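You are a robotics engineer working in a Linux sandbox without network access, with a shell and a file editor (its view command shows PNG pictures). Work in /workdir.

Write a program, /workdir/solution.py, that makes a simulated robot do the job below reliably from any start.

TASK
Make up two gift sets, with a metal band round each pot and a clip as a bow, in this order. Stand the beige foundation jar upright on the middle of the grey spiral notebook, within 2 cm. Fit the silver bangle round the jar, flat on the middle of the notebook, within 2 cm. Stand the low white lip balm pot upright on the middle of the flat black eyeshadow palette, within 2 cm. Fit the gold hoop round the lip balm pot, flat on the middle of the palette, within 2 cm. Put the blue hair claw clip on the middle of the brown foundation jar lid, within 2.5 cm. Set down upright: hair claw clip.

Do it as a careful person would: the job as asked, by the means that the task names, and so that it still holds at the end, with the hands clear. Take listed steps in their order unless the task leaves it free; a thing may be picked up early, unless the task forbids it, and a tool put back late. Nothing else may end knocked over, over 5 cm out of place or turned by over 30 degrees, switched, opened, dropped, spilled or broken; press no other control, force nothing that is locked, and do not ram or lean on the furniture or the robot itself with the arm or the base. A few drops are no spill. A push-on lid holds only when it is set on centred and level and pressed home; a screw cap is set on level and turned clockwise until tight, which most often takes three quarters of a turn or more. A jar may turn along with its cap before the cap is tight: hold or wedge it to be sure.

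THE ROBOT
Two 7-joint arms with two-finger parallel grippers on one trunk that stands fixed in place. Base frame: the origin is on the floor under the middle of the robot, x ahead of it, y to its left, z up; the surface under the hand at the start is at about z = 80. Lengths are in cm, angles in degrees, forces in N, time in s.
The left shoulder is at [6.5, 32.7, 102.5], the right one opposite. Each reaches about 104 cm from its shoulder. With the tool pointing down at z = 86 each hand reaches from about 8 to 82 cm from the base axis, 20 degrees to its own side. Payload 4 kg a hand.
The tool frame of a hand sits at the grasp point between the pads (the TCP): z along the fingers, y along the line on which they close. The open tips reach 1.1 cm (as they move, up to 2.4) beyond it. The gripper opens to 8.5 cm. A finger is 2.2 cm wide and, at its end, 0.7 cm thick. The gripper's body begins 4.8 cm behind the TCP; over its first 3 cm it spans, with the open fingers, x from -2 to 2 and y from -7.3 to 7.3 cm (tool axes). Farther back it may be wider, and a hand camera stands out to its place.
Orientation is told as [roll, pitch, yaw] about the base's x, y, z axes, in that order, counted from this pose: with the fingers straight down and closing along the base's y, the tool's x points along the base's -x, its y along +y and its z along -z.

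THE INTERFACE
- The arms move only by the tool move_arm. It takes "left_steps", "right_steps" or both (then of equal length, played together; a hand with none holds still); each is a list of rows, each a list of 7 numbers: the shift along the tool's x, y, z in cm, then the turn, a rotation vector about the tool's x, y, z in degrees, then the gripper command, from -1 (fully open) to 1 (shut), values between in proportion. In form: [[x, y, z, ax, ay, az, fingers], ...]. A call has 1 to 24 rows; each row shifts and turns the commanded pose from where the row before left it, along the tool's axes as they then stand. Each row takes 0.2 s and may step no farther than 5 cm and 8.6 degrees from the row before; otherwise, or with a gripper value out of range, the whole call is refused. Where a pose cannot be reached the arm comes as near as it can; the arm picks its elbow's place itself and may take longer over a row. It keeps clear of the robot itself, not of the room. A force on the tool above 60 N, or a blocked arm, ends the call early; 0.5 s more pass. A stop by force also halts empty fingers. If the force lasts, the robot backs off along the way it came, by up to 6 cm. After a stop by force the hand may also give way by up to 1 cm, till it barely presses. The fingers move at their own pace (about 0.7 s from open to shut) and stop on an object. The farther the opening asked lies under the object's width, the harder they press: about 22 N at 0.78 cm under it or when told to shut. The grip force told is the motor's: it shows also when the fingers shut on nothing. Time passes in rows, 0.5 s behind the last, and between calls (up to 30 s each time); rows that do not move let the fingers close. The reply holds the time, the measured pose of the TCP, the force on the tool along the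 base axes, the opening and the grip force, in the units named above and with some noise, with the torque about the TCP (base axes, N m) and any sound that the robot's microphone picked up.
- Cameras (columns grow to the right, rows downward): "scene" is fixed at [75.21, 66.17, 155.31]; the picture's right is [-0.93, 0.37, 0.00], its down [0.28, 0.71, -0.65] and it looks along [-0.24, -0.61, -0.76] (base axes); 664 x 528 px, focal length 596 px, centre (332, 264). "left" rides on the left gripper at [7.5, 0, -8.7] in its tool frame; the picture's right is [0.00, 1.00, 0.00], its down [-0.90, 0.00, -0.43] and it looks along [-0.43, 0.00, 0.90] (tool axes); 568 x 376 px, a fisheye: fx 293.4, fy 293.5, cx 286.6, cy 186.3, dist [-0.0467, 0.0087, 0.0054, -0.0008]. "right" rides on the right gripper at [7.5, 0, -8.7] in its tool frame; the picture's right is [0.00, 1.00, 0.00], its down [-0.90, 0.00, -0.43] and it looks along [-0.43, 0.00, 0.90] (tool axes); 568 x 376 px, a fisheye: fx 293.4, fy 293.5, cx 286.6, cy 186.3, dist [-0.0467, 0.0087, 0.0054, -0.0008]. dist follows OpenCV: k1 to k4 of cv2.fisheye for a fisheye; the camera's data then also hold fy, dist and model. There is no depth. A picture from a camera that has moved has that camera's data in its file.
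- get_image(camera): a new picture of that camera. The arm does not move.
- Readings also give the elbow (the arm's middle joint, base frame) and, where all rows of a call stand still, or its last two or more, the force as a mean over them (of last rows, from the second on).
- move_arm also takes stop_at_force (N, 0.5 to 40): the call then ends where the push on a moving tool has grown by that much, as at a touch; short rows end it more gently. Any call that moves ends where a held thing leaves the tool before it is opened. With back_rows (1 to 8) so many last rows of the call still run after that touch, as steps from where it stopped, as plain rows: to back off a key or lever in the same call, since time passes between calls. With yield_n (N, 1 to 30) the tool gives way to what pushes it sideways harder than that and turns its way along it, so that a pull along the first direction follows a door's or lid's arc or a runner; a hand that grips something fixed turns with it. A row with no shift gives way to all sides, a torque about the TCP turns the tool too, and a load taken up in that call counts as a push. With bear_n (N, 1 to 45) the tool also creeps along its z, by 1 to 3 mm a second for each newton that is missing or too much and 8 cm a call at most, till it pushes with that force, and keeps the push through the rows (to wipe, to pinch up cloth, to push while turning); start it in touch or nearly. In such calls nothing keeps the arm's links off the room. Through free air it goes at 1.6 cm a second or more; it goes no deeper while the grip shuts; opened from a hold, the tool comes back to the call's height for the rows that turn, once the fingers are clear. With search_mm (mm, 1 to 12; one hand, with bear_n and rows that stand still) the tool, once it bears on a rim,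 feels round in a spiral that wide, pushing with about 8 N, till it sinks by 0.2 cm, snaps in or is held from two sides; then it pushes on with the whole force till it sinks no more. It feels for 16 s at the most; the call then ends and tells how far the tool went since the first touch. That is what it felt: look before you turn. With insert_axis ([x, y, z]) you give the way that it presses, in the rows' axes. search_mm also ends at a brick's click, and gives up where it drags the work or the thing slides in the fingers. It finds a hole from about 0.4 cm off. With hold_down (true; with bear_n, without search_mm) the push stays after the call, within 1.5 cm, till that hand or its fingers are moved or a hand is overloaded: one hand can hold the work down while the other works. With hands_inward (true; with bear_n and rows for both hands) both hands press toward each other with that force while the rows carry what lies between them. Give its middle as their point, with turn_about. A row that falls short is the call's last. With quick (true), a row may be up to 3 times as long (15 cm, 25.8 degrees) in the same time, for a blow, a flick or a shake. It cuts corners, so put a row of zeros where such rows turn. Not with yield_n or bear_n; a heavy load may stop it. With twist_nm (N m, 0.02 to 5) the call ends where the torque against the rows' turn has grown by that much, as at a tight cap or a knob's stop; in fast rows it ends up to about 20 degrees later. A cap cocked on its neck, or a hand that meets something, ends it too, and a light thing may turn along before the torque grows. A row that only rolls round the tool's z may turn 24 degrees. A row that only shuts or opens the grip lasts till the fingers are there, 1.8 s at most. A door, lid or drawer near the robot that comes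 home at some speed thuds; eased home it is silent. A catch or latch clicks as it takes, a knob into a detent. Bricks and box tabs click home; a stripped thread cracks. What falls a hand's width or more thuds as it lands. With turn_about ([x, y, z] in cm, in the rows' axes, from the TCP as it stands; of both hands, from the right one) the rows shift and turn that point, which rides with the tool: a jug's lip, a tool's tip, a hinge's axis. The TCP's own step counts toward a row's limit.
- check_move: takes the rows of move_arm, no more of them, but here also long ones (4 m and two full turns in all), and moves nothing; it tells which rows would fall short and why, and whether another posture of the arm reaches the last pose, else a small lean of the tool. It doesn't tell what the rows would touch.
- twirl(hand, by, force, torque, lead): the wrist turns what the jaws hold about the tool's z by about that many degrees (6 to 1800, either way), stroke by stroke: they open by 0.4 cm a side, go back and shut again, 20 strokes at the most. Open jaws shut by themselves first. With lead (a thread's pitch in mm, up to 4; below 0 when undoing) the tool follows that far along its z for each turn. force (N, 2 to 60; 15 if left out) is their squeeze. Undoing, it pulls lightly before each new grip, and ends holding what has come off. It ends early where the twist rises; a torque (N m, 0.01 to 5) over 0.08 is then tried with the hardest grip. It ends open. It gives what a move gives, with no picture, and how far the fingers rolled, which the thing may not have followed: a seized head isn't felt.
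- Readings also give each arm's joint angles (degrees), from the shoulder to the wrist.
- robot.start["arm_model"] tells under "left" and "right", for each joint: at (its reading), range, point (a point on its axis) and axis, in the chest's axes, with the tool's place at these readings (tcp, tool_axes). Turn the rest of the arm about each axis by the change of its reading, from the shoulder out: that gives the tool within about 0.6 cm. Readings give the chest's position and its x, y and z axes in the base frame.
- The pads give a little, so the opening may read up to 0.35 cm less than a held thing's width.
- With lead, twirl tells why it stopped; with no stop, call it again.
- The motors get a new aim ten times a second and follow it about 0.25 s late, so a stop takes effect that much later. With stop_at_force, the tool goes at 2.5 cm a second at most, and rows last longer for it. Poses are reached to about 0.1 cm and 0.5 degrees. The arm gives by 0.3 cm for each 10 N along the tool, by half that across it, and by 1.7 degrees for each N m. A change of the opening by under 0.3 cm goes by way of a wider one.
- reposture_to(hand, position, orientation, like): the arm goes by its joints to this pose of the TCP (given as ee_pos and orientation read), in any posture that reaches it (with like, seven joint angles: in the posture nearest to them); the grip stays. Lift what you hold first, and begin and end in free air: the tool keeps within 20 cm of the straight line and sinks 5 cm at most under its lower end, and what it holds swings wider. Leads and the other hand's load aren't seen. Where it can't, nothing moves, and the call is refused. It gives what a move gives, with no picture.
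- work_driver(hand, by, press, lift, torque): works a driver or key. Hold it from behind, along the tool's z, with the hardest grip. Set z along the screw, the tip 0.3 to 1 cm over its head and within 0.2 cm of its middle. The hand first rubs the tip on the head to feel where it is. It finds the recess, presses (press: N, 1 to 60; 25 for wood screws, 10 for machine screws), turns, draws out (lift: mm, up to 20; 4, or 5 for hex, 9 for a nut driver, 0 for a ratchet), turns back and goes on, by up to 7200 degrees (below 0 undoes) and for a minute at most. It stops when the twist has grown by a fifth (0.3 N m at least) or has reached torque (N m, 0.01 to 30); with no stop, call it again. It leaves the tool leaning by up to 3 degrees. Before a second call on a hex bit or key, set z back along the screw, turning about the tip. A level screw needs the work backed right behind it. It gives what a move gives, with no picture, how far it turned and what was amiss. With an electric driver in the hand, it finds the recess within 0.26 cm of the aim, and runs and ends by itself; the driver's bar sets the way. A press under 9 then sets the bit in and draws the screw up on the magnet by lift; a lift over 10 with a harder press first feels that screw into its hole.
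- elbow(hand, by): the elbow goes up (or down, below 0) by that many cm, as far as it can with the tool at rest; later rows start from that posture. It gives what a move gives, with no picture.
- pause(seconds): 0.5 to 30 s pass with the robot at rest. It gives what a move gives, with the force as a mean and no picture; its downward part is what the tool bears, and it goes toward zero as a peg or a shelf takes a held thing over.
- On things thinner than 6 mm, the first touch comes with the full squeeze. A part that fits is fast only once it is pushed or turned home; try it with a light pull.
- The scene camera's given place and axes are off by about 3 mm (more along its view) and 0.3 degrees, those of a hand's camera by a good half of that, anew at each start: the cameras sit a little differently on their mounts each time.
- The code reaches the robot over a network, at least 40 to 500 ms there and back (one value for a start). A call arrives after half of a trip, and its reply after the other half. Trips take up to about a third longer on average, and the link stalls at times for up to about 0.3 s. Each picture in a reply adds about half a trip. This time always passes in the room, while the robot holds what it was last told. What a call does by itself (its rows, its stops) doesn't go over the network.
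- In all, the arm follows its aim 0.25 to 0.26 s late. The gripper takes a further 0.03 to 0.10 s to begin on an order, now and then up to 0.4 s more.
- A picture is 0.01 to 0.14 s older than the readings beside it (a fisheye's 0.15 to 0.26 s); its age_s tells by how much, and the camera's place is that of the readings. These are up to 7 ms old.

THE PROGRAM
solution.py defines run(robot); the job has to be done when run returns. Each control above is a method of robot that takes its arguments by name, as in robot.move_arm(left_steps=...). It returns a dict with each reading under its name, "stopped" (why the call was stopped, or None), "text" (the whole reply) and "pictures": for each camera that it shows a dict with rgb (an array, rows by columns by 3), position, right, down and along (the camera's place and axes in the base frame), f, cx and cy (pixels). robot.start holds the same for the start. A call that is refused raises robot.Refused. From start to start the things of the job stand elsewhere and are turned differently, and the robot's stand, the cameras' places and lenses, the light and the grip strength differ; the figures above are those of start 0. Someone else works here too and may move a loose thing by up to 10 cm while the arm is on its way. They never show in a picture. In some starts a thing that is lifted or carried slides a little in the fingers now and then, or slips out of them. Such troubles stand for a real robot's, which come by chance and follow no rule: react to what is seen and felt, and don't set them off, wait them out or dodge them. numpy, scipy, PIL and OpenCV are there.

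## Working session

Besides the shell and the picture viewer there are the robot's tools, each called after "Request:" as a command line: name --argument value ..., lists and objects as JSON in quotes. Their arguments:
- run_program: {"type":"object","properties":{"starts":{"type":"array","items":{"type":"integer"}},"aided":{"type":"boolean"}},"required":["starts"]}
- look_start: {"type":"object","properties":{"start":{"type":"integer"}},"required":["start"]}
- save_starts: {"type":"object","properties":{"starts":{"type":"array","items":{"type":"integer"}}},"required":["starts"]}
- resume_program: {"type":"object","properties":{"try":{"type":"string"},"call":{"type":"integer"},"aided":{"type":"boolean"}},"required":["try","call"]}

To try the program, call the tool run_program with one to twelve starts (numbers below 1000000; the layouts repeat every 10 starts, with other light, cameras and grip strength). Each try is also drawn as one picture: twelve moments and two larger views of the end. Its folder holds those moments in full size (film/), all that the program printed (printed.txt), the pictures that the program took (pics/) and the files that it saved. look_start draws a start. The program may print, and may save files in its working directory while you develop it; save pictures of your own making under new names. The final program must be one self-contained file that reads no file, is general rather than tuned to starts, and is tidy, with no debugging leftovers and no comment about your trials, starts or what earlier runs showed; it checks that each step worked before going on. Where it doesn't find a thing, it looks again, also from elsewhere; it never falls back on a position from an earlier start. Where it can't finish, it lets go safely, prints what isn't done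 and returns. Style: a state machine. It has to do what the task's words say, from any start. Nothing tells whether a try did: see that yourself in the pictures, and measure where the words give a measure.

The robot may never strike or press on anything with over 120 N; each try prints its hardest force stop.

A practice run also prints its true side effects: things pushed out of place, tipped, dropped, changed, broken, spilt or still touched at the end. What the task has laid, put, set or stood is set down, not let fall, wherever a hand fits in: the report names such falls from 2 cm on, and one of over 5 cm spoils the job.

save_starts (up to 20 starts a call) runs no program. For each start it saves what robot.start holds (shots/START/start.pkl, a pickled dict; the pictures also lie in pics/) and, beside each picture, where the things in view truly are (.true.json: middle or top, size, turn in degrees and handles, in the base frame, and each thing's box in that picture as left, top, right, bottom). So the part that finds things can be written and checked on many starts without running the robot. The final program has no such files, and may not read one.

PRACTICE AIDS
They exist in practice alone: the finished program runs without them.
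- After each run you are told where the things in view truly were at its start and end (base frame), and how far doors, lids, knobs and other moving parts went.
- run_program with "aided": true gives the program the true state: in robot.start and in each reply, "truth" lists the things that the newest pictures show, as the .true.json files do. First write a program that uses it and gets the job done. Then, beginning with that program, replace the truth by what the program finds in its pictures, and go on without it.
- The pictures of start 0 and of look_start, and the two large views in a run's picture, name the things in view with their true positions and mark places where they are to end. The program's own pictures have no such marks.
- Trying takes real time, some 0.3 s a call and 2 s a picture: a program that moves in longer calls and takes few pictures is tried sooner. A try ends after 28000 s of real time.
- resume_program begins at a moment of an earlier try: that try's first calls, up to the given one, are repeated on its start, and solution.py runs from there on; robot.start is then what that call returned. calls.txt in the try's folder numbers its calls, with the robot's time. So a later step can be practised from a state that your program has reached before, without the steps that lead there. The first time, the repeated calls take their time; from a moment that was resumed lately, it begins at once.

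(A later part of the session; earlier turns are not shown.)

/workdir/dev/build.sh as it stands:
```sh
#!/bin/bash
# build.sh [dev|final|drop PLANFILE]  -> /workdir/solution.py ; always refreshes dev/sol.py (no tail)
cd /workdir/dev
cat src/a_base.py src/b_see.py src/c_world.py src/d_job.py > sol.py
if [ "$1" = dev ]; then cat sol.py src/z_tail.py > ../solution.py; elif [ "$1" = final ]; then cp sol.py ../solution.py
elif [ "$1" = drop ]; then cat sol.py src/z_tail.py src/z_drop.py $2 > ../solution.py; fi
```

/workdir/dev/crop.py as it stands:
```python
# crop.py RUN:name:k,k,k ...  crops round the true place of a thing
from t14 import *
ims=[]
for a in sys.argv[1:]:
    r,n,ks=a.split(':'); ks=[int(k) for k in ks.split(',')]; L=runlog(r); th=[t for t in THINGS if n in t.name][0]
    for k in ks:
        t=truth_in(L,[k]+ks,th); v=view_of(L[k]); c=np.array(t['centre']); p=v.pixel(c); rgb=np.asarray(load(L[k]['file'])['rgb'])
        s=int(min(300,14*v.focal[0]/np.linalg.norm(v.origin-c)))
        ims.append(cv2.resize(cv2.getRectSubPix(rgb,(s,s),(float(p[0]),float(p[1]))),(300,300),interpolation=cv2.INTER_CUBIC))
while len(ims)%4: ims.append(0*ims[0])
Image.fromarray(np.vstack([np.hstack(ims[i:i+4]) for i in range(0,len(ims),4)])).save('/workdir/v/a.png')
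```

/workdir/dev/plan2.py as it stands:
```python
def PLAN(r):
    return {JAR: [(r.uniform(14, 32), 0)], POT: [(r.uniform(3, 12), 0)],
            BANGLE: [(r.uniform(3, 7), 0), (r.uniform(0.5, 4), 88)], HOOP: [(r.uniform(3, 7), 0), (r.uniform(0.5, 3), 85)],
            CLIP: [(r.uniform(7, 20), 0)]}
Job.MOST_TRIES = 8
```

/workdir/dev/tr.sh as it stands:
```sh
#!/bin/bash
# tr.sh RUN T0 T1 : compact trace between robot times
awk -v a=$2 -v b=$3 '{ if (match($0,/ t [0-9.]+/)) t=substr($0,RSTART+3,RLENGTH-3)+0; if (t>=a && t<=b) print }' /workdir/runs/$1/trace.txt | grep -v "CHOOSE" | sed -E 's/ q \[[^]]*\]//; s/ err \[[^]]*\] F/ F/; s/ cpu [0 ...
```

Request:
run_program --starts '[89,91,97]' --aided true

```text
start 89: the program ran to its end; ended at 403 s after 190 calls; force stops 0; side effects: none; picture: runs/019_start89/film.png
truly, at the start (base frame, cm): foundation jar middle [73.5, 33.9, 82.8], turned -120.0 degrees; spiral notebook middle [56.8, -9.9, 80.7], turned 131.0 degrees; bangle middle [66.7, 5.5, 80.2], turned 53.0 degrees; lip balm pot middle [71.6, 29.3, 81.1], turned -125.0 degrees; eyeshadow palette middle [55.5, 18.0, 80.4], turned -135.0 degrees; hoop earring middle [75.6, -2.6, 80.2], turned 5.0 degrees; hair claw clip middle [66.5, 16.6, 81.6], turned -125.0 degrees; foundation jar lid middle [73.5, 33.9, 84.7], turned -120.0 degrees; notebook cover middle [56.6, -10.6, 81.0], turned to -0.0 degrees (shut 0.0, open 180.0); eyeshadow palette lid middle [55.5, 18.1, 81.3], turned to -0.0 degrees (shut 0.0, open 120.0); perfume bottle cap middle [67.2, 24.4, 85.9], turned -120.0 degrees; hair cream tube middle [75.7, 24.4, 96.7], turned -117.0 degrees; perfume bottle middle [67.2, 24.4, 83.1], turned -120.0 degrees;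 lip balm pot lid middle [71.6, 29.3, 82.1], turned -125.0 degrees; hair claw jaw middle [67.6, 15.9, 81.4], turned to -0.0 degrees (shut 0.0, open 50.0); hair claw clip middle [68.9, 20.1, 81.2], turned -147.0 degrees
truly, at the end (base frame, cm): foundation jar middle [56.7, -11.0, 83.9], turned -162.0 degrees; spiral notebook middle [56.8, -9.9, 80.7], turned 131.0 degrees; bangle middle [56.7, -11.1, 81.3], turned 54.0 degrees; lip balm pot middle [55.6, 18.0, 82.6], turned -126.0 degrees; eyeshadow palette middle [55.5, 18.0, 80.4], turned -135.0 degrees; hoop earring middle [55.5, 18.0, 81.7], turned 40.0 degrees; hair claw clip middle [56.9, -10.4, 88.7], turned 165.0 degrees; foundation jar lid middle [56.7, -11.0, 85.8], turned -162.0 degrees; lip balm pot lid middle [55.6, 18.0, 83.6], turned -126.0 degrees; eyeshadow palette lid middle [55.5, 18.1, 81.3], turned to -0.0 degrees (shut 0.0, open 120.0); perfume bottle cap middle [67.2, 24.4, 85.9], turned -120.0 degrees; perfume bottle middle [67.2, 24.4, 83.1], turned -120.0 degrees; hair cream tube middle [75.7, 24.4, 96.7], turned -117.0 degrees; hair claw jaw middle [56.5, -11.6, 88.5], turned to -0.0 degrees (shut 0.0, open 50.0); hair claw clip middle [68.9, 20.1, 81.2], turned -147.0 degrees; hair claw jaw middle [69.4, 19.2, 80.9], turned to -0.0 degrees (shut 0.0, open 50.0)
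truly, parts that move: notebook cover turns from 0 (shut) to 180 (open) degrees: -0 at the start, -0 to -0 on the way, -0 at the end; eyeshadow palette lid turns from 0 (shut) to 120 (open) degrees: -0 at the start, -0 to -0 on the way, -0 at the end; hair claw jaw turns from 0 (shut) to 50 (open) degrees: -0 at the start, -0 to -0 on the way, -0 at the end; hair claw jaw turns from 0 (shut) to 50 (open) degrees: -0 at the start, -0 to -0 on the way, -0 at the end; hair claw jaw turns from 0 (shut) to 50 (open) degrees: -0 at the start, -0 to -0 on the way, -0 at the end; hair claw jaw turns from 0 (shut) to 50 (open) degrees: -0 at the start, -0 to -0 on the way, -0 at the end; hair claw jaw turns from 0 (shut) to 50 (open) degrees: -0 at the start, -0 to -0 on the way, -0 at the end; trinket box lid turns from 0 (shut) to 110 (open) degrees: 21.8 at the start, 21.8 to 21.8 on the way, 21.8 at the end
[clip 403s] Both gift sets are made up.

start 91: the program ran to its end; ended at 393 s after 220 calls; force stops 0; side effects: none; picture: runs/019_start91/film.png
truly, at the start (base frame, cm): foundation jar middle [77.0, 37.4, 82.8], turned -120.0 degrees; spiral notebook middle [54.4, 1.8, 80.7], turned -139.0 degrees; bangle middle [82.3, 0.7, 80.2], turned 25.0 degrees; lip balm pot middle [75.1, 32.8, 81.1], turned -125.0 degrees; eyeshadow palette middle [59.0, 21.6, 80.4], turned -135.0 degrees; hoop earring middle [74.8, 9.9, 80.2], turned -29.0 degrees; hair claw clip middle [70.1, 20.2, 81.6], turned -125.0 degrees; foundation jar lid middle [77.0, 37.4, 84.7], turned -120.0 degrees; perfume bottle cap middle [70.7, 28.0, 85.9], turned -120.0 degrees; notebook cover middle [55.1, 1.6, 81.0], turned to -0.0 degrees (shut 0.0, open 180.0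); eyeshadow palette lid middle [59.0, 21.6, 81.3], turned to -0.0 degrees (shut 0.0, open 120.0); hair cream tube middle [79.2, 27.9, 96.7], turned -117.0 degrees; perfume bottle middle [70.7, 28.0, 83.1], turned -120.0 degrees; lip balm pot lid middle [75.1, 32.8, 82.1], turned -125.0 degrees; hair claw clip middle [72.4, 23.6, 81.2], turned -147.0 degrees; hair claw jaw middle [73.0, 22.7, 80.9], turned to -0.0 degrees (shut 0.0, open 50.0)
truly, at the end (base frame, cm): foundation jar middle [55.0, 1.8, 83.9], turned -167.0 degrees; spiral notebook middle [54.4, 1.8, 80.7], turned -139.0 degrees; bangle middle [55.4, 1.9, 81.3], turned 42.0 degrees; lip balm pot middle [59.2, 21.8, 82.6], turned -127.0 degrees; eyeshadow palette middle [59.0, 21.6, 80.4], turned -135.0 degrees; hoop earring middle [59.2, 21.6, 81.7], turned -27.0 degrees; hair claw clip middle [55.0, 2.6, 88.7], turned 173.0 degrees; foundation jar lid middle [55.0, 1.8, 85.8], turned -167.0 degrees; lip balm pot lid middle [59.2, 21.8, 83.6], turned -127.0 degrees; eyeshadow palette lid middle [59.0, 21.6, 81.3], turned to -0.0 degrees (shut 0.0, open 120.0); perfume bottle cap middle [70.7, 28.0, 85.9], turned -120.0 degrees; hair claw jaw middle [54.8, 1.3, 88.5], turned to -0.0 degrees (shut 0.0, open 50.0); perfume bottle middle [70.7, 28.0, 83.1], turned -120.0 degrees; hair cream tube middle [79.2, 27.9, 96.7], turned -117.0 degrees; notebook cover middle [55.1, 1.6, 81.0], turned to -0.0 degrees (shut 0.0, open 180.0); hair claw clip middle [72.4, 23.6, 81.2], turned -147.0 degrees
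truly, parts that move: notebook cover turns from 0 (shut) to 180 (open) degrees: -0 at the start, -0 to -0 on the way, -0 at the end; eyeshadow palette lid turns from 0 (shut) to 120 (open) degrees: -0 at the start, -0 to -0 on the way, -0 at the end; hair claw jaw turns from 0 (shut) to 50 (open) degrees: -0 at the start, -0 to -0 on the way, -0 at the end; hair claw jaw turns from 0 (shut) to 50 (open) degrees: -0 at the start, -0 to -0 on the way, -0 at the end; hair claw jaw turns from 0 (shut) to 50 (open) degrees: -0 at the start, -0 to -0 on the way, -0 at the end; hair claw jaw turns from 0 (shut) to 50 (open) degrees: -0 at the start, -0 to -0 on the way, -0 at the end; hair claw jaw turns from 0 (shut) to 50 (open) degrees: -0 at the start, -0 to -0 on the way, -0 at the end; trinket box lid turns from 0 (shut) to 110 (open) degrees: 21.8 at the start, 21.8 to 21.8 on the way, 21.8 at the end
[clip 325s] Setback in CARRY: the hair claw clip has slid in the fingers
[clip 393s] Both gift sets are made up.

start 97: the program ran to its end; ended at 408 s after 205 calls; force stops 0; side effects: none; picture: runs/019_start97/film.png
truly, at the start (base frame, cm): foundation jar middle [77.0, 37.4, 82.8], turned -120.0 degrees; spiral notebook middle [52.0, 1.9, 80.7], turned -135.0 degrees; bangle middle [76.9, -2.6, 80.2], turned 167.0 degrees; lip balm pot middle [75.1, 32.8, 81.1], turned -125.0 degrees; eyeshadow palette middle [59.3, 19.8, 80.4], turned 35.0 degrees; hoop earring middle [66.5, 12.5, 80.2], turned 96.0 degrees; hair claw clip middle [70.1, 20.2, 81.6], turned -125.0 degrees; foundation jar lid middle [77.0, 37.4, 84.7], turned -120.0 degrees; notebook cover middle [52.7, 1.7, 81.0], turned to -0.0 degrees (shut 0.0, open 180.0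); eyeshadow palette lid middle [59.3, 19.8, 81.3], turned to -0.0 degrees (shut 0.0, open 120.0); perfume bottle cap middle [70.7, 28.0, 85.9], turned -120.0 degrees; perfume bottle middle [70.7, 28.0, 83.1], turned -120.0 degrees; hair cream tube middle [79.2, 27.9, 96.7], turned -117.0 degrees; hair claw jaw middle [71.1, 19.4, 81.4], turned to -0.0 degrees (shut 0.0, open 50.0); hair claw clip middle [72.4, 23.6, 81.2], turned -147.0 degrees; hair claw jaw middle [73.0, 22.7, 80.9], turned to -0.0 degrees (shut 0.0, open 50.0)
truly, at the end (base frame, cm): foundation jar middle [52.7, 1.3, 83.9], turned -174.0 degrees; spiral notebook middle [52.0, 1.9, 80.7], turned -135.0 degrees; bangle middle [52.6, 1.1, 81.3], turned -173.0 degrees; lip balm pot middle [59.0, 19.5, 82.6], turned -124.0 degrees; eyeshadow palette middle [59.3, 19.8, 80.4], turned 35.0 degrees; hoop earring middle [58.9, 19.6, 81.7], turned 91.0 degrees; hair claw clip middle [53.3, 1.8, 88.7], turned 171.0 degrees; foundation jar lid middle [52.7, 1.3, 85.8], turned -174.0 degrees; lip balm pot lid middle [59.0, 19.5, 83.6], turned -124.0 degrees; eyeshadow palette lid middle [59.3, 19.8, 81.3], turned to -0.0 degrees (shut 0.0, open 120.0); perfume bottle cap middle [70.7, 28.0, 85.9], turned -120.0 degrees; hair claw jaw middle [53.1, 0.5, 88.5], turned to -0.0 degrees (shut 0.0, open 50.0); perfume bottle middle [70.7, 28.0, 83.1], turned -120.0 degrees; hair cream tube middle [79.2, 27.9, 96.7], turned -117.0 degrees; notebook cover middle [52.7, 1.7, 81.0], turned to -0.0 degrees (shut 0.0, open 180.0); hair claw clip middle [72.4, 23.6, 81.2], turned -147.0 degrees
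truly, parts that move: notebook cover turns from 0 (shut) to 180 (open) degrees: -0 at the start, -0 to -0 on the way, -0 at the end; eyeshadow palette lid turns from 0 (shut) to 120 (open) degrees: -0 at the start, -0 to -0 on the way, -0 at the end; hair claw jaw turns from 0 (shut) to 50 (open) degrees: -0 at the start, -0 to -0 on the way, -0 at the end; hair claw jaw turns from 0 (shut) to 50 (open) degrees: -0 at the start, -0 to -0 on the way, -0 at the end; hair claw jaw turns from 0 (shut) to 50 (open) degrees: -0 at the start, -0 to -0 on the way, -0 at the end; hair claw jaw turns from 0 (shut) to 50 (open) degrees: -0 at the start, -0 to -0 on the way, -0 at the end; hair claw jaw turns from 0 (shut) to 50 (open) degrees: -0 at the start, -0 to -0 on the way, -0 at the end; trinket box lid turns from 0 (shut) to 110 (open) degrees: 21.8 at the start, 21.8 to 21.8 on the way, 21.8 at the end
[bangle 169s] Setback in CARRY: stopped in row 3 (left hand): the held thing left the tool; the commanded pose is now the measured one
[clip 408s] Both gift sets are made up.
```

```bash
cd /workdir/runs; for r in 019_*; do echo $r; grep -A16 -B1 "  haul" $r/trace.txt | grep -E "haul|see |stop_at|grasp|!!" | sed -E 's/ q \[[^]]*\]//; s/ err \[[^]]*\] F/ F/; s/\{.stop_at_force.: ([0-9])\}/s\1/; s/stopped in row ([0-9]+) .left hand.:/STOP\1/' | cut -c1-130; done
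```

```text
019_start89
  grasp bangle [66.78, 5.53, 81.17] h9 t5 cost 0.20 yaw 54
  haul [66.67, 5.65, 82.62] h-69 t15 [66.72, 5.52, 80.0] -> [70.72, 5.52, 80.0] cost 0.4
  mv 10 s3 t 153.0 [66.61, 5.69, 82.61] h-69 t15 F [-0.4, 1.2, 1.4] w 0.55 0.1 STOP10 the force on the tool changed by as much as 
  mv 12 s8 t 156.3 [72.55, 5.66, 82.73] h-69 t15 F [-1.8, 0.4, 4.2] w 0.5 0.0  
  see bangle OK 0.55 [70.47, 5.67, 80.0] yaw 0 lean 0 err [-0.03, 0.17] tilt 0 yaw 54.0 z [80.0, 80.5]
  grasp bangle [70.53, 5.65, 81.17] h-21 t5 cost 0.17 yaw 54
  grasp hoop [75.52, -2.49, 81.87] h-39 t25 cost 0.54 yaw 6
  haul [74.81, -2.37, 82.65] h-12 t30 [75.57, -2.53, 80.0] -> [79.04, -0.53, 80.0] cost 0.4
  mv 10 s3 t 290.6 [74.76, -2.39, 82.65] h-12 t30 F [0.5, 0.3, 1.2] w 0.57 0.0 STOP10 the force on the tool changed by as much as 
  mv 11 s8 t 293.7 [79.38, 0.25, 82.73] h-12 t30 F [0.5, -0.2, 1.6] w 0.57 0.0  
  see hoop OK 0.60 [77.84, -0.58, 80.0] yaw 0 lean 0 err [-0.16, 0.02] tilt 0 yaw 5.0 z [80.0, 80.3]
  grasp hoop [77.78, -0.55, 81.87] h-25 t25 cost 0.50 yaw 80
019_start91
  grasp bangle [82.08, 1.15, 81.52] h-53 t35 cost 0.79 yaw 22
  haul [81.49, 1.93, 82.56] h-53 t40 [82.2, 0.99, 80.0] -> [78.2, 0.99, 80.0] cost 0.4
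  mv 10 s3 t 133.6 [81.42, 1.81, 82.56] h-53 t40 F [-0.7, 0.9, 1.1] w 0.56 0.1 STOP10 the force on the tool changed by as much as 
  mv 12 s8 t 136.6 [75.63, 1.99, 82.59] h-53 t40 F [-0.9, 0.4, 0.3] w 0.56 0.0  
  see bangle OK 0.43 [78.0, 1.19, 80.0] yaw 0 lean 0 err [-0.2, 0.29] tilt 0 yaw 27.0 z [80.0, 80.5]
  grasp bangle [78.09, 1.16, 81.44] h-19 t25 cost 0.51 yaw 26
  grasp hoop [74.95, 10.09, 81.72] h-19 t10 cost 0.23 yaw 86
  haul [73.61, 9.67, 82.56] h27 t40 [74.65, 10.19, 80.0] -> [78.65, 10.19, 80.0] cost 0.4
  mv 10 s3 t 254.6 [73.53, 9.63, 82.55] h27 t40 F [-0.3, -0.3, 0.3] w 0.38 0.1 STOP10 the force on the tool changed by as much as 
  mv 11 s8 t 257.4 [79.06, 9.72, 82.58] h27 t40 F [0.1, 0.3, 2.0] w 0.38 0.1  
  see hoop OK 0.40 [77.55, 9.59, 80.0] yaw 0 lean 0 err [-0.15, 0.09] tilt 0 yaw -29.0 z [80.0, 80.3]
  grasp hoop [77.83, 9.54, 81.79] h-11 t15 cost 0.47 yaw 334
019_start97
  grasp bangle [76.78, -2.59, 81.52] h-43 t35 cost 0.78 yaw 122
  haul [76.55, -1.61, 82.56] h-72 t40 [76.92, -2.72, 80.0] -> [76.92, 1.28, 80.0] cost 0.4
  mv 10 s3 t 144.0 [76.54, -1.5, 82.57] h-71 t40 F [-0.4, 0.6, 0.4] w 0.56 0.1 STOP10 the force on the tool changed by as much as 
  mv 12 s8 t 147.1 [76.53, 4.3, 82.66] h-72 t40 F [-0.6, -0.5, 2.6] w 0.56 0.2  
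  see bangle OK 0.70 [76.87, 1.08, 80.0] yaw 0 lean 0 err [-0.03, -0.12] tilt 0 yaw 167.0 z [80.0, 80.5]
  grasp bangle [77.09, 0.97, 81.39] h-27 t20 cost 0.41 yaw 168
  grasp hoop [66.62, 12.43, 81.55] h-9 t0 cost 0.10 yaw 96
  haul [66.48, 12.4, 82.62] h11 t15 [66.62, 12.43, 80.0] -> [64.62, 8.96, 80.0] cost 0.4
  mv 11 s3 t 311.7 [66.41, 12.4, 82.61] h11 t15 F [-0.4, -0.5, 0.5] w 0.48 0.0 STOP11 the force on the tool changed by as much as 
  mv 11 s8 t 314.6 [63.84, 7.72, 82.62] h11 t15 F [-0.2, 0.2, 1.9] w 0.53 0.6  
  see hoop OK 0.72 [64.87, 8.96, 80.0] yaw 0 lean 0 err [0.17, -0.04] tilt 0 yaw 93.0 z [80.0, 80.3]
  grasp hoop [64.87, 8.96, 81.55] h15 t0 cost 0.11 yaw 90
```

```bash
cd /workdir/dev; cp -r src src_v5; ./build.sh dev
```

```text
(no output)
```

Request:
run_program --starts '[89]' --aided true

```text
start 89: the program ran to its end; ended at 336 s after 163 calls; force stops 0; side effects: none; picture: runs/020_start89/film.png
truly, at the start (base frame, cm): foundation jar middle [73.5, 33.9, 82.8], turned -120.0 degrees; spiral notebook middle [56.8, -9.9, 80.7], turned 131.0 degrees; bangle middle [66.7, 5.5, 80.2], turned 53.0 degrees; lip balm pot middle [71.6, 29.3, 81.1], turned -125.0 degrees; eyeshadow palette middle [55.5, 18.0, 80.4], turned -135.0 degrees; hoop earring middle [75.6, -2.6, 80.2], turned 5.0 degrees; hair claw clip middle [66.5, 16.6, 81.6], turned -125.0 degrees; foundation jar lid middle [73.5, 33.9, 84.7], turned -120.0 degrees; notebook cover middle [56.6, -10.6, 81.0], turned to -0.0 degrees (shut 0.0, open 180.0); eyeshadow palette lid middle [55.5, 18.1, 81.3], turned to -0.0 degrees (shut 0.0, open 120.0); perfume bottle cap middle [67.2, 24.4, 85.9], turned -120.0 degrees; hair cream tube middle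 [75.7, 24.4, 96.7], turned -117.0 degrees; perfume bottle middle [67.2, 24.4, 83.1], turned -120.0 degrees; lip balm pot lid middle [71.6, 29.3, 82.1], turned -125.0 degrees; hair claw jaw middle [67.6, 15.9, 81.4], turned to -0.0 degrees (shut 0.0, open 50.0); hair claw clip middle [68.9, 20.1, 81.2], turned -147.0 degrees
truly, at the end (base frame, cm): foundation jar middle [56.9, -10.8, 83.9], turned -161.0 degrees; spiral notebook middle [56.8, -9.9, 80.7], turned 131.0 degrees; bangle middle [56.9, -10.7, 81.3], turned 55.0 degrees; lip balm pot middle [55.6, 18.0, 82.6], turned -127.0 degrees; eyeshadow palette middle [55.5, 18.0, 80.4], turned -135.0 degrees; hoop earring middle [55.5, 17.9, 81.7], turned -10.0 degrees; hair claw clip middle [57.0, -10.2, 88.7], turned 165.0 degrees; foundation jar lid middle [56.9, -10.8, 85.8], turned -161.0 degrees; lip balm pot lid middle [55.6, 18.0, 83.6], turned -127.0 degrees; eyeshadow palette lid middle [55.5, 18.1, 81.3], turned to -0.0 degrees (shut 0.0, open 120.0); perfume bottle cap middle [67.2, 24.4, 85.9], turned -120.0 degrees; perfume bottle middle [67.2, 24.4, 83.1], turned -120.0 degrees; hair cream tube middle [75.7, 24.4, 96.7], turned -117.0 degrees; hair claw jaw middle [56.6, -11.4, 88.5], turned to -0.0 degrees (shut 0.0, open 50.0); hair claw clip middle [68.9, 20.1, 81.2], turned -147.0 degrees; hair claw jaw middle [69.4, 19.2, 80.9], turned to -0.0 degrees (shut 0.0, open 50.0)
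truly, parts that move: notebook cover turns from 0 (shut) to 180 (open) degrees: -0 at the start, -0 to -0 on the way, -0 at the end; eyeshadow palette lid turns from 0 (shut) to 120 (open) degrees: -0 at the start, -0 to -0 on the way, -0 at the end; hair claw jaw turns from 0 (shut) to 50 (open) degrees: -0 at the start, -0 to -0 on the way, -0 at the end; hair claw jaw turns from 0 (shut) to 50 (open) degrees: -0 at the start, -0 to -0 on the way, -0 at the end; hair claw jaw turns from 0 (shut) to 50 (open) degrees: -0 at the start, -0 to -0 on the way, -0 at the end; hair claw jaw turns from 0 (shut) to 50 (open) degrees: -0 at the start, -0 to -0 on the way, -0 at the end; hair claw jaw turns from 0 (shut) to 50 (open) degrees: -0 at the start, -0 to -0 on the way, -0 at the end; trinket box lid turns from 0 (shut) to 110 (open) degrees: 21.8 at the start, 21.8 to 21.8 on the way, 21.8 at the end
[clip 336s] Both gift sets are made up.
```

```bash
cd /workdir/runs; for r in 020_*; do echo $r; grep -A14 -B4 "== SLIDE" $r/trace.txt | grep -E "haul|see |mv|grasp|!!" | sed -E 's/ q \[[^]]*\]//; s/ err \[[^]]*\] F/ F/; s/\{.stop_at_force.: ([0-9])\}/s\1/; s/stopped in row ([0-9]+) .left hand.:/STOP\1/' | cut -c1-130; done; cd ../dev; ./build.sh drop plan2.py
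```

```text
020_start89
```

Request:
run_program --starts '[90,92,93,94,95,96]' --aided true

```text
start 90: the program ran to its end; ended at 1054 s after 425 calls; force stops 0; side effects: none; picture: runs/021_start90/film.png
truly, at the start (base frame, cm): foundation jar middle [73.5, 33.9, 82.8], turned -120.0 degrees; spiral notebook middle [48.5, -1.7, 80.7], turned -135.0 degrees; bangle middle [63.3, 7.4, 80.2], turned -65.0 degrees; lip balm pot middle [71.6, 29.3, 81.1], turned -125.0 degrees; eyeshadow palette middle [54.9, 15.9, 80.4], turned 67.0 degrees; hoop earring middle [72.7, 2.1, 80.2], turned -64.0 degrees; hair claw clip middle [66.5, 16.6, 81.6], turned -125.0 degrees; foundation jar lid middle [73.5, 33.9, 84.7], turned -120.0 degrees; notebook cover middle [49.2, -1.8, 81.0], turned to -0.0 degrees (shut 0.0, open 180.0); eyeshadow palette lid middle [55.0, 15.9, 81.3], turned to -0.0 degrees (shut 0.0, open 120.0); hair claw jaw middle [67.6, 15.9, 81.4], turned to -0.0 degrees (shut 0.0, open 50.0)
truly, at the end (base frame, cm): foundation jar middle [48.8, -1.9, 83.9], turned -177.0 degrees; spiral notebook middle [48.5, -1.6, 80.7], turned -135.0 degrees; bangle middle [48.6, -1.7, 81.3], turned -34.0 degrees; lip balm pot middle [54.7, 15.9, 82.6], turned -44.0 degrees; eyeshadow palette middle [54.9, 15.9, 80.4], turned 66.0 degrees; hoop earring middle [54.8, 15.9, 81.7], turned -9.0 degrees; hair claw clip middle [49.0, -1.2, 88.7], turned 171.0 degrees; foundation jar lid middle [48.8, -1.9, 85.8], turned -177.0 degrees; lip balm pot lid middle [54.7, 15.9, 83.6], turned -44.0 degrees; eyeshadow palette lid middle [54.9, 15.9, 81.3], turned to -0.0 degrees (shut 0.0, open 120.0); perfume bottle cap middle [67.2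, 24.4, 85.9], turned -120.0 degrees; perfume bottle middle [67.2, 24.4, 83.1], turned -120.0 degrees; hair cream tube middle [75.7, 24.4, 96.7], turned -117.0 degrees; hair claw jaw middle [48.7, -2.5, 88.5], turned to -0.0 degrees (shut 0.0, open 50.0); hair claw clip middle [68.9, 20.1, 81.2], turned -147.0 degrees; hair claw jaw middle [69.4, 19.2, 80.9], turned to -0.0 degrees (shut 0.0, open 50.0)
truly, parts that move: notebook cover turns from 0 (shut) to 180 (open) degrees: -0 at the start, -0 to -0 on the way, -0 at the end; eyeshadow palette lid turns from 0 (shut) to 120 (open) degrees: -0 at the start, -0 to -0 on the way, -0 at the end; hair claw jaw turns from 0 (shut) to 50 (open) degrees: -0 at the start, -0 to -0 on the way, -0 at the end; hair claw jaw turns from 0 (shut) to 50 (open) degrees: -0 at the start, -0 to -0 on the way, -0 at the end; hair claw jaw turns from 0 (shut) to 50 (open) degrees: -0 at the start, -0 to -0 on the way, -0 at the end; hair claw jaw turns from 0 (shut) to 50 (open) degrees: -0 at the start, -0 to -0 on the way, -0 at the end; hair claw jaw turns from 0 (shut) to 50 (open) degrees: -0 at the start, -0 to -0 on the way, -0 at the end; trinket box lid turns from 0 (shut) to 110 (open) degrees: 21.8 at the start, 21.8 to 21.8 on the way, 21.8 at the end
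[jar 114s] Setback in CARRY: test drop
[bangle 228s] Setback in CARRY: test drop
[bangle 295s] Setback in CARRY: test drop
[pot 531s] Setback in CARRY: test drop
[hoop 676s] Setback in CARRY: test drop
[hoop 838s] Setback in CARRY: test drop
[clip 946s] Setback in CARRY: test drop
[clip 950s] Setback in LAY_DOWN: the hair claw clip has slid in the fingers
[clip 1054s] Both gift sets are made up.

start 92: the program ran to its end; ended at 932 s after 451 calls; force stops 0; side effects: none; picture: runs/021_start92/film.png
truly, at the start (base frame, cm): foundation jar middle [77.0, 30.3, 82.8], turned -120.0 degrees; spiral notebook middle [52.0, -5.2, 80.7], turned -135.0 degrees; bangle middle [71.0, 3.4, 80.2], turned 124.0 degrees; lip balm pot middle [75.1, 25.7, 81.1], turned -125.0 degrees; eyeshadow palette middle [57.6, 9.8, 80.4], turned -46.0 degrees; hoop earring middle [80.5, -0.9, 80.2], turned 22.0 degrees; hair claw clip middle [70.1, 13.1, 81.6], turned -125.0 degrees; foundation jar lid middle [77.0, 30.3, 84.7], turned -120.0 degrees; perfume bottle cap middle [70.7, 20.9, 85.9], turned -120.0 degrees; eyeshadow palette lid middle [57.6, 9.8, 81.3], turned to -0.0 degrees (shut 0.0, open 120.0); perfume bottle middle [70.7, 20.9, 83.1], turned -120.0 degrees; notebook cover middle [52.7, -5.3, 81.0], turned to -0.0 degrees (shut 0.0, open 180.0); hair cream tube middle [79.2, 20.8, 96.7], turned -117.0 degrees; lip balm pot lid middle [75.1, 25.7, 82.1], turned -125.0 degrees; hair claw clip middle [72.4, 16.5, 81.2], turned -147.0 degrees; hair claw jaw middle [71.1, 12.3, 81.4], turned to -0.0 degrees (shut 0.0, open 50.0)
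truly, at the end (base frame, cm): foundation jar middle [52.9, -5.4, 83.9], turned -103.0 degrees; spiral notebook middle [52.0, -5.2, 80.7], turned -135.0 degrees; bangle middle [52.9, -5.4, 81.3], turned 130.0 degrees; lip balm pot middle [57.4, 9.9, 82.6], turned -31.0 degrees; eyeshadow palette middle [57.6, 9.8, 80.4], turned -46.0 degrees; hoop earring middle [57.4, 9.8, 81.7], turned 31.0 degrees; hair claw clip middle [53.0, -4.9, 88.7], turned 171.0 degrees; foundation jar lid middle [52.9, -5.4, 85.8], turned -103.0 degrees; lip balm pot lid middle [57.4, 9.9, 83.6], turned -31.0 degrees; eyeshadow palette lid middle [57.6, 9.8, 81.3], turned to -0.0 degrees (shut 0.0, open 120.0); perfume bottle cap middle [70.7, 20.9, 85.9], turned -120.0 degrees; hair claw jaw middle [52.7, -6.2, 88.5], turned to -0.0 degrees (shut 0.0, open 50.0); perfume bottle middle [70.7, 20.9, 83.1], turned -120.0 degrees; hair cream tube middle [79.2, 20.8, 96.7], turned -117.0 degrees; hair claw clip middle [72.4, 16.5, 81.2], turned -147.0 degrees; notebook cover middle [52.7, -5.3, 81.0], turned to -0.0 degrees (shut 0.0, open 180.0)
truly, parts that move: eyeshadow palette lid turns from 0 (shut) to 120 (open) degrees: -0 at the start, -0 to -0 on the way, -0 at the end; notebook cover turns from 0 (shut) to 180 (open) degrees: -0 at the start, -0 to -0 on the way, -0 at the end; hair claw jaw turns from 0 (shut) to 50 (open) degrees: -0 at the start, -0 to -0 on the way, -0 at the end; hair claw jaw turns from 0 (shut) to 50 (open) degrees: -0 at the start, -0 to -0 on the way, -0 at the end; hair claw jaw turns from 0 (shut) to 50 (open) degrees: -0 at the start, -0 to -0 on the way, -0 at the end; hair claw jaw turns from 0 (shut) to 50 (open) degrees: -0 at the start, -0 to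 -0 on the way, -0 at the end; hair claw jaw turns from 0 (shut) to 50 (open) degrees: -0 at the start, -0 to -0 on the way, -0 at the end; trinket box lid turns from 0 (shut) to 110 (open) degrees: 21.8 at the start, 21.8 to 21.8 on the way, 21.8 at the end
[jar 92s] Setback in CARRY: test drop
[bangle 186s] Setback in CARRY: test drop
[bangle 248s] Setback in CARRY: test drop
[pot 447s] Setback in CARRY: test drop
[hoop 560s] Setback in CARRY: test drop
[hoop 613s] Setback in GRIP: the fingers missed the hoop
[hoop 699s] Setback in CARRY: test drop
[clip 856s] Setback in CARRY: test drop
[clip 859s] Setback in LAY_DOWN: the hair claw clip has slid in the fingers
[clip 932s] Both gift sets are made up.

start 93: the program ran to its end; ended at 944 s after 444 calls; force stops 0; side effects: bangle tipped; picture: runs/021_start93/film.png
truly, at the start (base frame, cm): foundation jar middle [73.5, 33.9, 82.8], turned -120.0 degrees; spiral notebook middle [54.3, -7.5, 80.7], turned 48.0 degrees; bangle middle [60.5, 8.9, 80.2], turned 22.0 degrees; lip balm pot middle [71.6, 29.3, 81.1], turned -125.0 degrees; eyeshadow palette middle [55.5, 18.0, 80.4], turned -135.0 degrees; hoop earring middle [74.5, -0.4, 80.2], turned 15.0 degrees; hair claw clip middle [66.5, 16.6, 81.6], turned -125.0 degrees; foundation jar lid middle [73.5, 33.9, 84.7], turned -120.0 degrees; notebook cover middle [53.6, -7.4, 81.0], turned to -0.0 degrees (shut 0.0, open 180.0); perfume bottle cap middle [67.2, 24.4, 85.9], turned -120.0 degrees; eyeshadow palette lid middle [55.5, 18.1, 81.3], turned to -0.0 degrees (shut 0.0, open 120.0); hair cream tube middle [75.7, 24.4, 96.7], turned -117.0 degrees; perfume bottle middle [67.2, 24.4, 83.1], turned -120.0 degrees; lip balm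 pot lid middle [71.6, 29.3, 82.1], turned -125.0 degrees; hair claw clip middle [68.9, 20.1, 81.2], turned -147.0 degrees; hair claw jaw middle [67.6, 15.9, 81.4], turned to -0.0 degrees (shut 0.0, open 50.0)
truly, at the end (base frame, cm): foundation jar middle [53.0, -7.5, 83.9], turned 97.0 degrees; spiral notebook middle [54.3, -7.5, 80.7], turned 48.0 degrees; bangle middle [49.9, -6.2, 84.5], turned 46.0 degrees; lip balm pot middle [55.6, 18.2, 82.6], turned -98.0 degrees; eyeshadow palette middle [55.5, 18.0, 80.4], turned -135.0 degrees; hoop earring middle [55.6, 18.2, 81.7], turned 119.0 degrees; hair claw clip middle [53.4, -7.0, 89.0], turned 165.0 degrees; foundation jar lid middle [53.0, -7.5, 85.8], turned 97.0 degrees; lip balm pot lid middle [55.6, 18.2, 83.6], turned -98.0 degrees; eyeshadow palette lid middle [55.5, 18.1, 81.3], turned to -0.0 degrees (shut 0.0, open 120.0); perfume bottle cap middle [67.2, 24.4, 85.9], turned -120.0 degrees; perfume bottle middle [67.2, 24.4, 83.1], turned -120.0 degrees; hair claw jaw middle [53.0, -8.2, 88.8], turned to -0.0 degrees (shut 0.0, open 50.0); hair cream tube middle [75.7, 24.4, 96.7], turned -117.0 degrees; hair claw clip middle [68.9, 20.1, 81.2], turned -147.0 degrees; hair claw jaw middle [69.4, 19.2, 80.9], turned to -0.0 degrees (shut 0.0, open 50.0)
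truly, parts that move: notebook cover turns from 0 (shut) to 180 (open) degrees: -0 at the start, -0 to -0 on the way, -0 at the end; eyeshadow palette lid turns from 0 (shut) to 120 (open) degrees: -0 at the start, -0 to -0 on the way, -0 at the end; hair claw jaw turns from 0 (shut) to 50 (open) degrees: -0 at the start, -0 to -0 on the way, -0 at the end; hair claw jaw turns from 0 (shut) to 50 (open) degrees: -0 at the start, -0 to -0 on the way, -0 at the end; hair claw jaw turns from 0 (shut) to 50 (open) degrees: -0 at the start, -0 to -0 on the way, -0 at the end; hair claw jaw turns from 0 (shut) to 50 (open) degrees: -0 at the start, -0 to -0 on the way, -0 at the end; hair claw jaw turns from 0 (shut) to 50 (open) degrees: -0 at the start, -0 to -0 on the way, -0 at the end; trinket box lid turns from 0 (shut) to 110 (open) degrees: 21.8 at the start, 21.8 to 21.8 on the way, 21.8 at the end
[jar 103s] Setback in CARRY: test drop
[bangle 203s] Setback in CARRY: test drop
[bangle 268s] Setback in CARRY: test drop
[bangle 379s] Setback in FIND: the bangle is not to be seen
[bangle 500s] Setback in FIND: the bangle is not to be seen
[pot 536s] Setback in CARRY: test drop
[hoop 637s] Setback in CARRY: test drop
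[hoop 689s] Setback in CARRY: test drop
[clip 860s] Setback in CARRY: test drop
[clip 863s] Setback in LAY_DOWN: the hair claw clip has slid in the fingers
[clip 944s] Not done: fit the bangle round the jar.

start 94: the program ran to its end; ended at 899 s after 436 calls; force stops 0; side effects: none; picture: runs/021_start94/film.png
truly, at the start (base frame, cm): foundation jar middle [77.0, 30.3, 82.8], turned -120.0 degrees; spiral notebook middle [61.4, -14.3, 80.7], turned 132.0 degrees; bangle middle [65.8, 5.0, 80.2], turned -135.0 degrees; lip balm pot middle [75.1, 25.7, 81.1], turned -125.0 degrees; eyeshadow palette middle [61.1, 13.4, 80.4], turned -139.0 degrees; hoop earring middle [78.7, -1.8, 80.2], turned -32.0 degrees; hair claw clip middle [70.1, 13.1, 81.6], turned -125.0 degrees; foundation jar lid middle [77.0, 30.3, 84.7], turned -120.0 degrees; notebook cover middle [61.2, -15.0, 81.0], turned to -0.0 degrees (shut 0.0, open 180.0); perfume bottle cap middle [70.7, 20.9, 85.9], turned -120.0 degrees; eyeshadow palette lid middle [61.1, 13.5, 81.3], turned to -0.0 degrees (shut 0.0, open 120.0); perfume bottle middle [70.7, 20.9, 83.1], turned -120.0 degrees; hair cream tube middle [79.2, 20.8, 96.7], turned -117.0 degrees; lip balm pot lid middle [75.1, 25.7, 82.1], turned -125.0 degrees; hair claw clip middle [72.4, 16.5, 81.2], turned -147.0 degrees; hair claw jaw middle [71.1, 12.3, 81.4], turned to -0.0 degrees (shut 0.0, open 50.0)
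truly, at the end (base frame, cm): foundation jar middle [61.0, -15.5, 83.9], turned 165.0 degrees; spiral notebook middle [61.4, -14.3, 80.7], turned 132.0 degrees; bangle middle [60.9, -15.4, 81.3], turned -130.0 degrees; lip balm pot middle [60.9, 13.7, 82.6], turned -125.0 degrees; eyeshadow palette middle [60.9, 13.6, 80.4], turned -137.0 degrees; hoop earring middle [60.9, 13.5, 81.7], turned -84.0 degrees; hair claw clip middle [61.1, -15.0, 88.7], turned 163.0 degrees; foundation jar lid middle [61.0, -15.5, 85.8], turned 165.0 degrees; lip balm pot lid middle [60.9, 13.7, 83.6], turned -125.0 degrees; eyeshadow palette lid middle [60.9, 13.6, 81.3], turned to -0.0 degrees (shut 0.0, open 120.0); perfume bottle cap middle [70.7, 20.9, 85.9], turned -120.0 degrees; perfume bottle middle [70.7, 20.9, 83.1], turned -120.0 degrees; hair claw jaw middle [60.7, -16.2, 88.5], turned to -0.0 degrees (shut 0.0, open 50.0); hair cream tube middle [79.2, 20.8, 96.7], turned -117.0 degrees; hair claw clip middle [72.4, 16.5, 81.2], turned -147.0 degrees; hair claw jaw middle [73.0, 15.6, 80.9], turned to -0.0 degrees (shut 0.0, open 50.0)
truly, parts that move: notebook cover turns from 0 (shut) to 180 (open) degrees: -0 at the start, -0 to -0 on the way, -0 at the end; eyeshadow palette lid turns from 0 (shut) to 120 (open) degrees: -0 at the start, -0 to -0 on the way, -0 at the end; hair claw jaw turns from 0 (shut) to 50 (open) degrees: -0 at the start, -0 to -0 on the way, -0 at the end; hair claw jaw turns from 0 (shut) to 50 (open) degrees: -0 at the start, -0 to -0 on the way, -0 at the end; hair claw jaw turns from 0 (shut) to 50 (open) degrees: -0 at the start, -0 to -0 on the way, -0 at the end; hair claw jaw turns from 0 (shut) to 50 (open) degrees: -0 at the start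, -0 to -0 on the way, -0 at the end; hair claw jaw turns from 0 (shut) to 50 (open) degrees: -0 at the start, -0 to -0 on the way, -0 at the end; trinket box lid turns from 0 (shut) to 110 (open) degrees: 21.8 at the start, 21.8 to 21.8 on the way, 21.8 at the end
[jar 100s] Setback in CARRY: test drop
[bangle 189s] Setback in APPROACH: the bangle is no longer where it was
[bangle 250s] Setback in CARRY: test drop
[bangle 306s] Setback in CARRY: test drop
[bangle 371s] Setback in GRIP: the fingers met something beside the bangle
[pot 490s] Setback in CARRY: test drop
[hoop 589s] Setback in CARRY: test drop
[hoop 729s] Setback in CARRY: test drop
[clip 825s] Setback in CARRY: test drop
[clip 898s] Both gift sets are made up.

start 95: the program ran to its end; ended at 874 s after 389 calls; force stops 0; side effects: none; picture: runs/021_start95/film.png
truly, at the start (base frame, cm): foundation jar middle [73.5, 33.9, 82.8], turned -120.0 degrees; spiral notebook middle [48.5, -1.7, 80.7], turned -135.0 degrees; bangle middle [60.6, 7.4, 80.2], turned 61.0 degrees; lip balm pot middle [71.6, 29.3, 81.1], turned -125.0 degrees; eyeshadow palette middle [55.5, 18.0, 80.4], turned -135.0 degrees; hoop earring middle [74.6, -4.9, 80.2], turned -166.0 degrees; hair claw clip middle [66.5, 16.6, 81.6], turned -125.0 degrees; foundation jar lid middle [73.5, 33.9, 84.7], turned -120.0 degrees; notebook cover middle [49.2, -1.8, 81.0], turned to -0.0 degrees (shut 0.0, open 180.0); perfume bottle cap middle [67.2, 24.4, 85.9], turned -120.0 degrees; eyeshadow palette lid middle [55.5, 18.1, 81.3], turned to -0.0 degrees (shut 0.0, open 120.0); hair cream tube middle [75.7, 24.4, 96.7], turned -117.0 degrees; perfume bottle middle [67.2, 24.4, 83.1], turned -120.0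 degrees; lip balm pot lid middle [71.6, 29.3, 82.1], turned -125.0 degrees; hair claw clip middle [68.9, 20.1, 81.2], turned -147.0 degrees; hair claw jaw middle [67.6, 15.9, 81.4], turned to -0.0 degrees (shut 0.0, open 50.0)
truly, at the end (base frame, cm): foundation jar middle [49.2, -1.7, 83.9], turned -161.0 degrees; spiral notebook middle [48.5, -1.6, 80.7], turned -135.0 degrees; bangle middle [49.0, -1.6, 81.3], turned 56.0 degrees; lip balm pot middle [55.3, 17.9, 82.6], turned -157.0 degrees; eyeshadow palette middle [55.5, 18.0, 80.4], turned -135.0 degrees; hoop earring middle [55.3, 17.9, 81.7], turned 168.0 degrees; hair claw clip middle [49.2, -1.0, 88.7], turned 174.0 degrees; foundation jar lid middle [49.2, -1.7, 85.8], turned -161.0 degrees; lip balm pot lid middle [55.3, 17.9, 83.6], turned -157.0 degrees; eyeshadow palette lid middle [55.5, 18.1, 81.3], turned to -0.0 degrees (shut 0.0, open 120.0); perfume bottle cap middle [67.2, 24.4, 85.9], turned -120.0 degrees; perfume bottle middle [67.2, 24.4, 83.1], turned -120.0 degrees; hair cream tube middle [75.7, 24.4, 96.7], turned -117.0 degrees; hair claw jaw middle [49.1, -2.2, 88.5], turned to -0.0 degrees (shut 0.0, open 50.0); hair claw clip middle [68.9, 20.1, 81.2], turned -147.0 degrees; hair claw jaw middle [69.4, 19.2, 80.9], turned to -0.0 degrees (shut 0.0, open 50.0)
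truly, parts that move: notebook cover turns from 0 (shut) to 180 (open) degrees: -0 at the start, -0 to -0 on the way, -0 at the end; eyeshadow palette lid turns from 0 (shut) to 120 (open) degrees: -0 at the start, -0 to -0 on the way, -0 at the end; hair claw jaw turns from 0 (shut) to 50 (open) degrees: -0 at the start, -0 to -0 on the way, -0 at the end; hair claw jaw turns from 0 (shut) to 50 (open) degrees: -0 at the start, -0 to -0 on the way, -0 at the end; hair claw jaw turns from 0 (shut) to 50 (open) degrees: -0 at the start, -0 to -0 on the way, -0 at the end; hair claw jaw turns from 0 (shut) to 50 (open) degrees: -0 at the start, -0 to -0 on the way, -0 at the end; hair claw jaw turns from 0 (shut) to 50 (open) degrees: -0 at the start, -0 to -0 on the way, -0 at the end; trinket box lid turns from 0 (shut) to 110 (open) degrees: 21.8 at the start, 21.8 to 21.8 on the way, 21.8 at the end
[jar 104s] Setback in CARRY: test drop
[bangle 213s] Setback in CARRY: test drop
[bangle 266s] Setback in CARRY: test drop
[bangle 314s] Setback in CARRY: the bangle has slipped out
[pot 437s] Setback in CARRY: test drop
[hoop 582s] Setback in CARRY: test drop
[hoop 640s] Setback in CARRY: test drop
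[clip 760s] Setback in CARRY: test drop
[clip 874s] Both gift sets are made up.

start 96: the program ran to its end; ended at 853 s after 449 calls; force stops 0; side effects: none; picture: runs/021_start96/film.png
truly, at the start (base frame, cm): foundation jar middle [69.9, 37.4, 82.8], turned -120.0 degrees; spiral notebook middle [54.1, -8.6, 80.7], turned 50.0 degrees; bangle middle [64.3, 10.1, 80.2], turned -8.0 degrees; lip balm pot middle [68.0, 32.8, 81.1], turned -125.0 degrees; eyeshadow palette middle [51.8, 18.7, 80.4], turned -49.0 degrees; hoop earring middle [74.5, 0.6, 80.2], turned 141.0 degrees; hair claw clip middle [63.0, 20.2, 81.6], turned -125.0 degrees; foundation jar lid middle [69.9, 37.4, 84.7], turned -120.0 degrees; notebook cover middle [53.3, -8.5, 81.0], turned to -0.0 degrees (shut 0.0, open 180.0); perfume bottle cap middle [63.6, 28.0, 85.9], turned -120.0 degrees; hair cream tube middle [72.1, 27.9, 96.7], turned -117.0 degrees; eyeshadow palette lid middle [51.7, 18.7, 81.3], turned to -0.0 degrees (shut 0.0, open 120.0); perfume bottle middle [63.6, 28.0, 83.1], turned -120.0 degrees; lipstick cap middle [70.3, 22.5, 85.0], turned -115.0 degrees; hair claw jaw middle [64.0, 19.4, 81.4], turned to -0.0 degrees (shut 0.0, open 50.0); hair claw clip middle [65.4, 23.6, 81.2], turned -147.0 degrees
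truly, at the end (base frame, cm): foundation jar middle [52.9, -8.3, 83.9], turned 175.0 degrees; spiral notebook middle [54.1, -8.6, 80.7], turned 50.0 degrees; bangle middle [52.7, -8.7, 81.3], turned -11.0 degrees; lip balm pot middle [51.7, 18.9, 82.6], turned -145.0 degrees; eyeshadow palette middle [51.8, 18.7, 80.4], turned -49.0 degrees; hoop earring middle [52.0, 18.8, 81.7], turned 128.0 degrees; hair claw clip middle [53.1, -7.7, 88.7], turned 159.0 degrees; foundation jar lid middle [52.9, -8.3, 85.8], turned 175.0 degrees; lip balm pot lid middle [51.7, 18.9, 83.6], turned -145.0 degrees; eyeshadow palette lid middle [51.7, 18.7, 81.3], turned to -0.0 degrees (shut 0.0, open 120.0); perfume bottle cap middle [63.6, 28.0, 85.9], turned -120.0 degrees; hair cream tube middle [72.1, 27.9, 96.7], turned -117.0 degrees; perfume bottle middle [63.6, 28.0, 83.1], turned -120.0 degrees; hair claw clip middle [65.4, 23.6, 81.2], turned -147.0 degrees; hair claw jaw middle [52.6, -8.9, 88.5], turned to -0.0 degrees (shut 0.0, open 50.0); hair claw jaw middle [65.9, 22.7, 80.9], turned to -0.0 degrees (shut 0.0, open 50.0)
truly, parts that move: notebook cover turns from 0 (shut) to 180 (open) degrees: -0 at the start, -0 to -0 on the way, -0 at the end; eyeshadow palette lid turns from 0 (shut) to 120 (open) degrees: -0 at the start, -0 to -0 on the way, -0 at the end; hair claw jaw turns from 0 (shut) to 50 (open) degrees: -0 at the start, -0 to -0 on the way, -0 at the end; hair claw jaw turns from 0 (shut) to 50 (open) degrees: -0 at the start, -0 to -0 on the way, -0 at the end; hair claw jaw turns from 0 (shut) to 50 (open) degrees: -0 at the start, -0 to -0 on the way, -0 at the end; hair claw jaw turns from 0 (shut) to 50 (open) degrees: -0 at the start, -0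 to -0 on the way, -0 at the end; hair claw jaw turns from 0 (shut) to 50 (open) degrees: -0 at the start, -0 to -0 on the way, -0 at the end; trinket box lid turns from 0 (shut) to 110 (open) degrees: 21.8 at the start, 21.8 to 21.8 on the way, 21.8 at the end
[jar 103s] Setback in CARRY: test drop
[bangle 205s] Setback in CARRY: test drop
[bangle 263s] Setback in CARRY: test drop
[pot 366s] Setback in CARRY: test drop
[hoop 466s] Setback in CARRY: test drop
[hoop 576s] Setback in CARRY: test drop
[clip 672s] Setback in CARRY: test drop
[clip 675s] Setback in LAY_DOWN: the hair claw clip has slid in the fingers
[clip 736s] Setback in APPROACH: the hair claw clip is no longer where it was
[clip 786s] Setback in APPROACH: the hair claw clip is no longer where it was
[clip 853s] Both gift sets are made up.
```

```bash
cd /workdir/dev; ./tr.sh 021_start93 262 385 150 | grep -v "  mv" | head -40
```

```text
== CARRY bangle t 262.2
  DROP bangle d 0.7 z 88.6
!! Setback in CARRY: test drop
== RECOVER bangle t 268.2
== FIND bangle t 270.5
  pic 22
  pic 23
  pic 24
  see spiral notebook OK 0.56 [53.46, -7.05, 80.0] yaw 138 lean 0 err [-0.14, 0.35] tilt None yaw None z None
  see foundation jar OK 0.55 [52.86, -7.31, 81.1] yaw -70 lean 0 err [-0.14, 0.19] tilt 0 yaw 97.0 z [81.1, 86.7]
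  see bangle no 0.39 [50.64, -5.29, 84.52] yaw 0 lean 70 err [0.24, 0.21] tilt 67 yaw 42.0 z [79.9, 89.3]
  pic 25
  see bangle no 0.34 [50.64, -5.31, 84.54] yaw 0 lean 71 err [0.24, 0.19] tilt 67 yaw 42.0 z [79.9, 89.3]
  pic 26
  see bangle no 0.30 [63.66, -8.96, 81.1] yaw 0 lean 0 err [13.26, -3.46] tilt 67 yaw 42.0 z [79.9, 89.3]
  pic 27
  pic 28
  pic 29
  pic 30
  pic 31
  pic 32
  pic 33
  see bangle no 0.15 [51.21, -7.13, 81.1] yaw 0 lean 0 err [0.81, -1.63] tilt 67 yaw 42.0 z [79.9, 89.3]
!! Setback in FIND: the bangle is not to be seen
== RECOVER bangle t 378.9
```

```bash
cd /workdir/dev; python3 crop.py 021_start93:bangle:22,23,24,25
```

```text
(no output)
```

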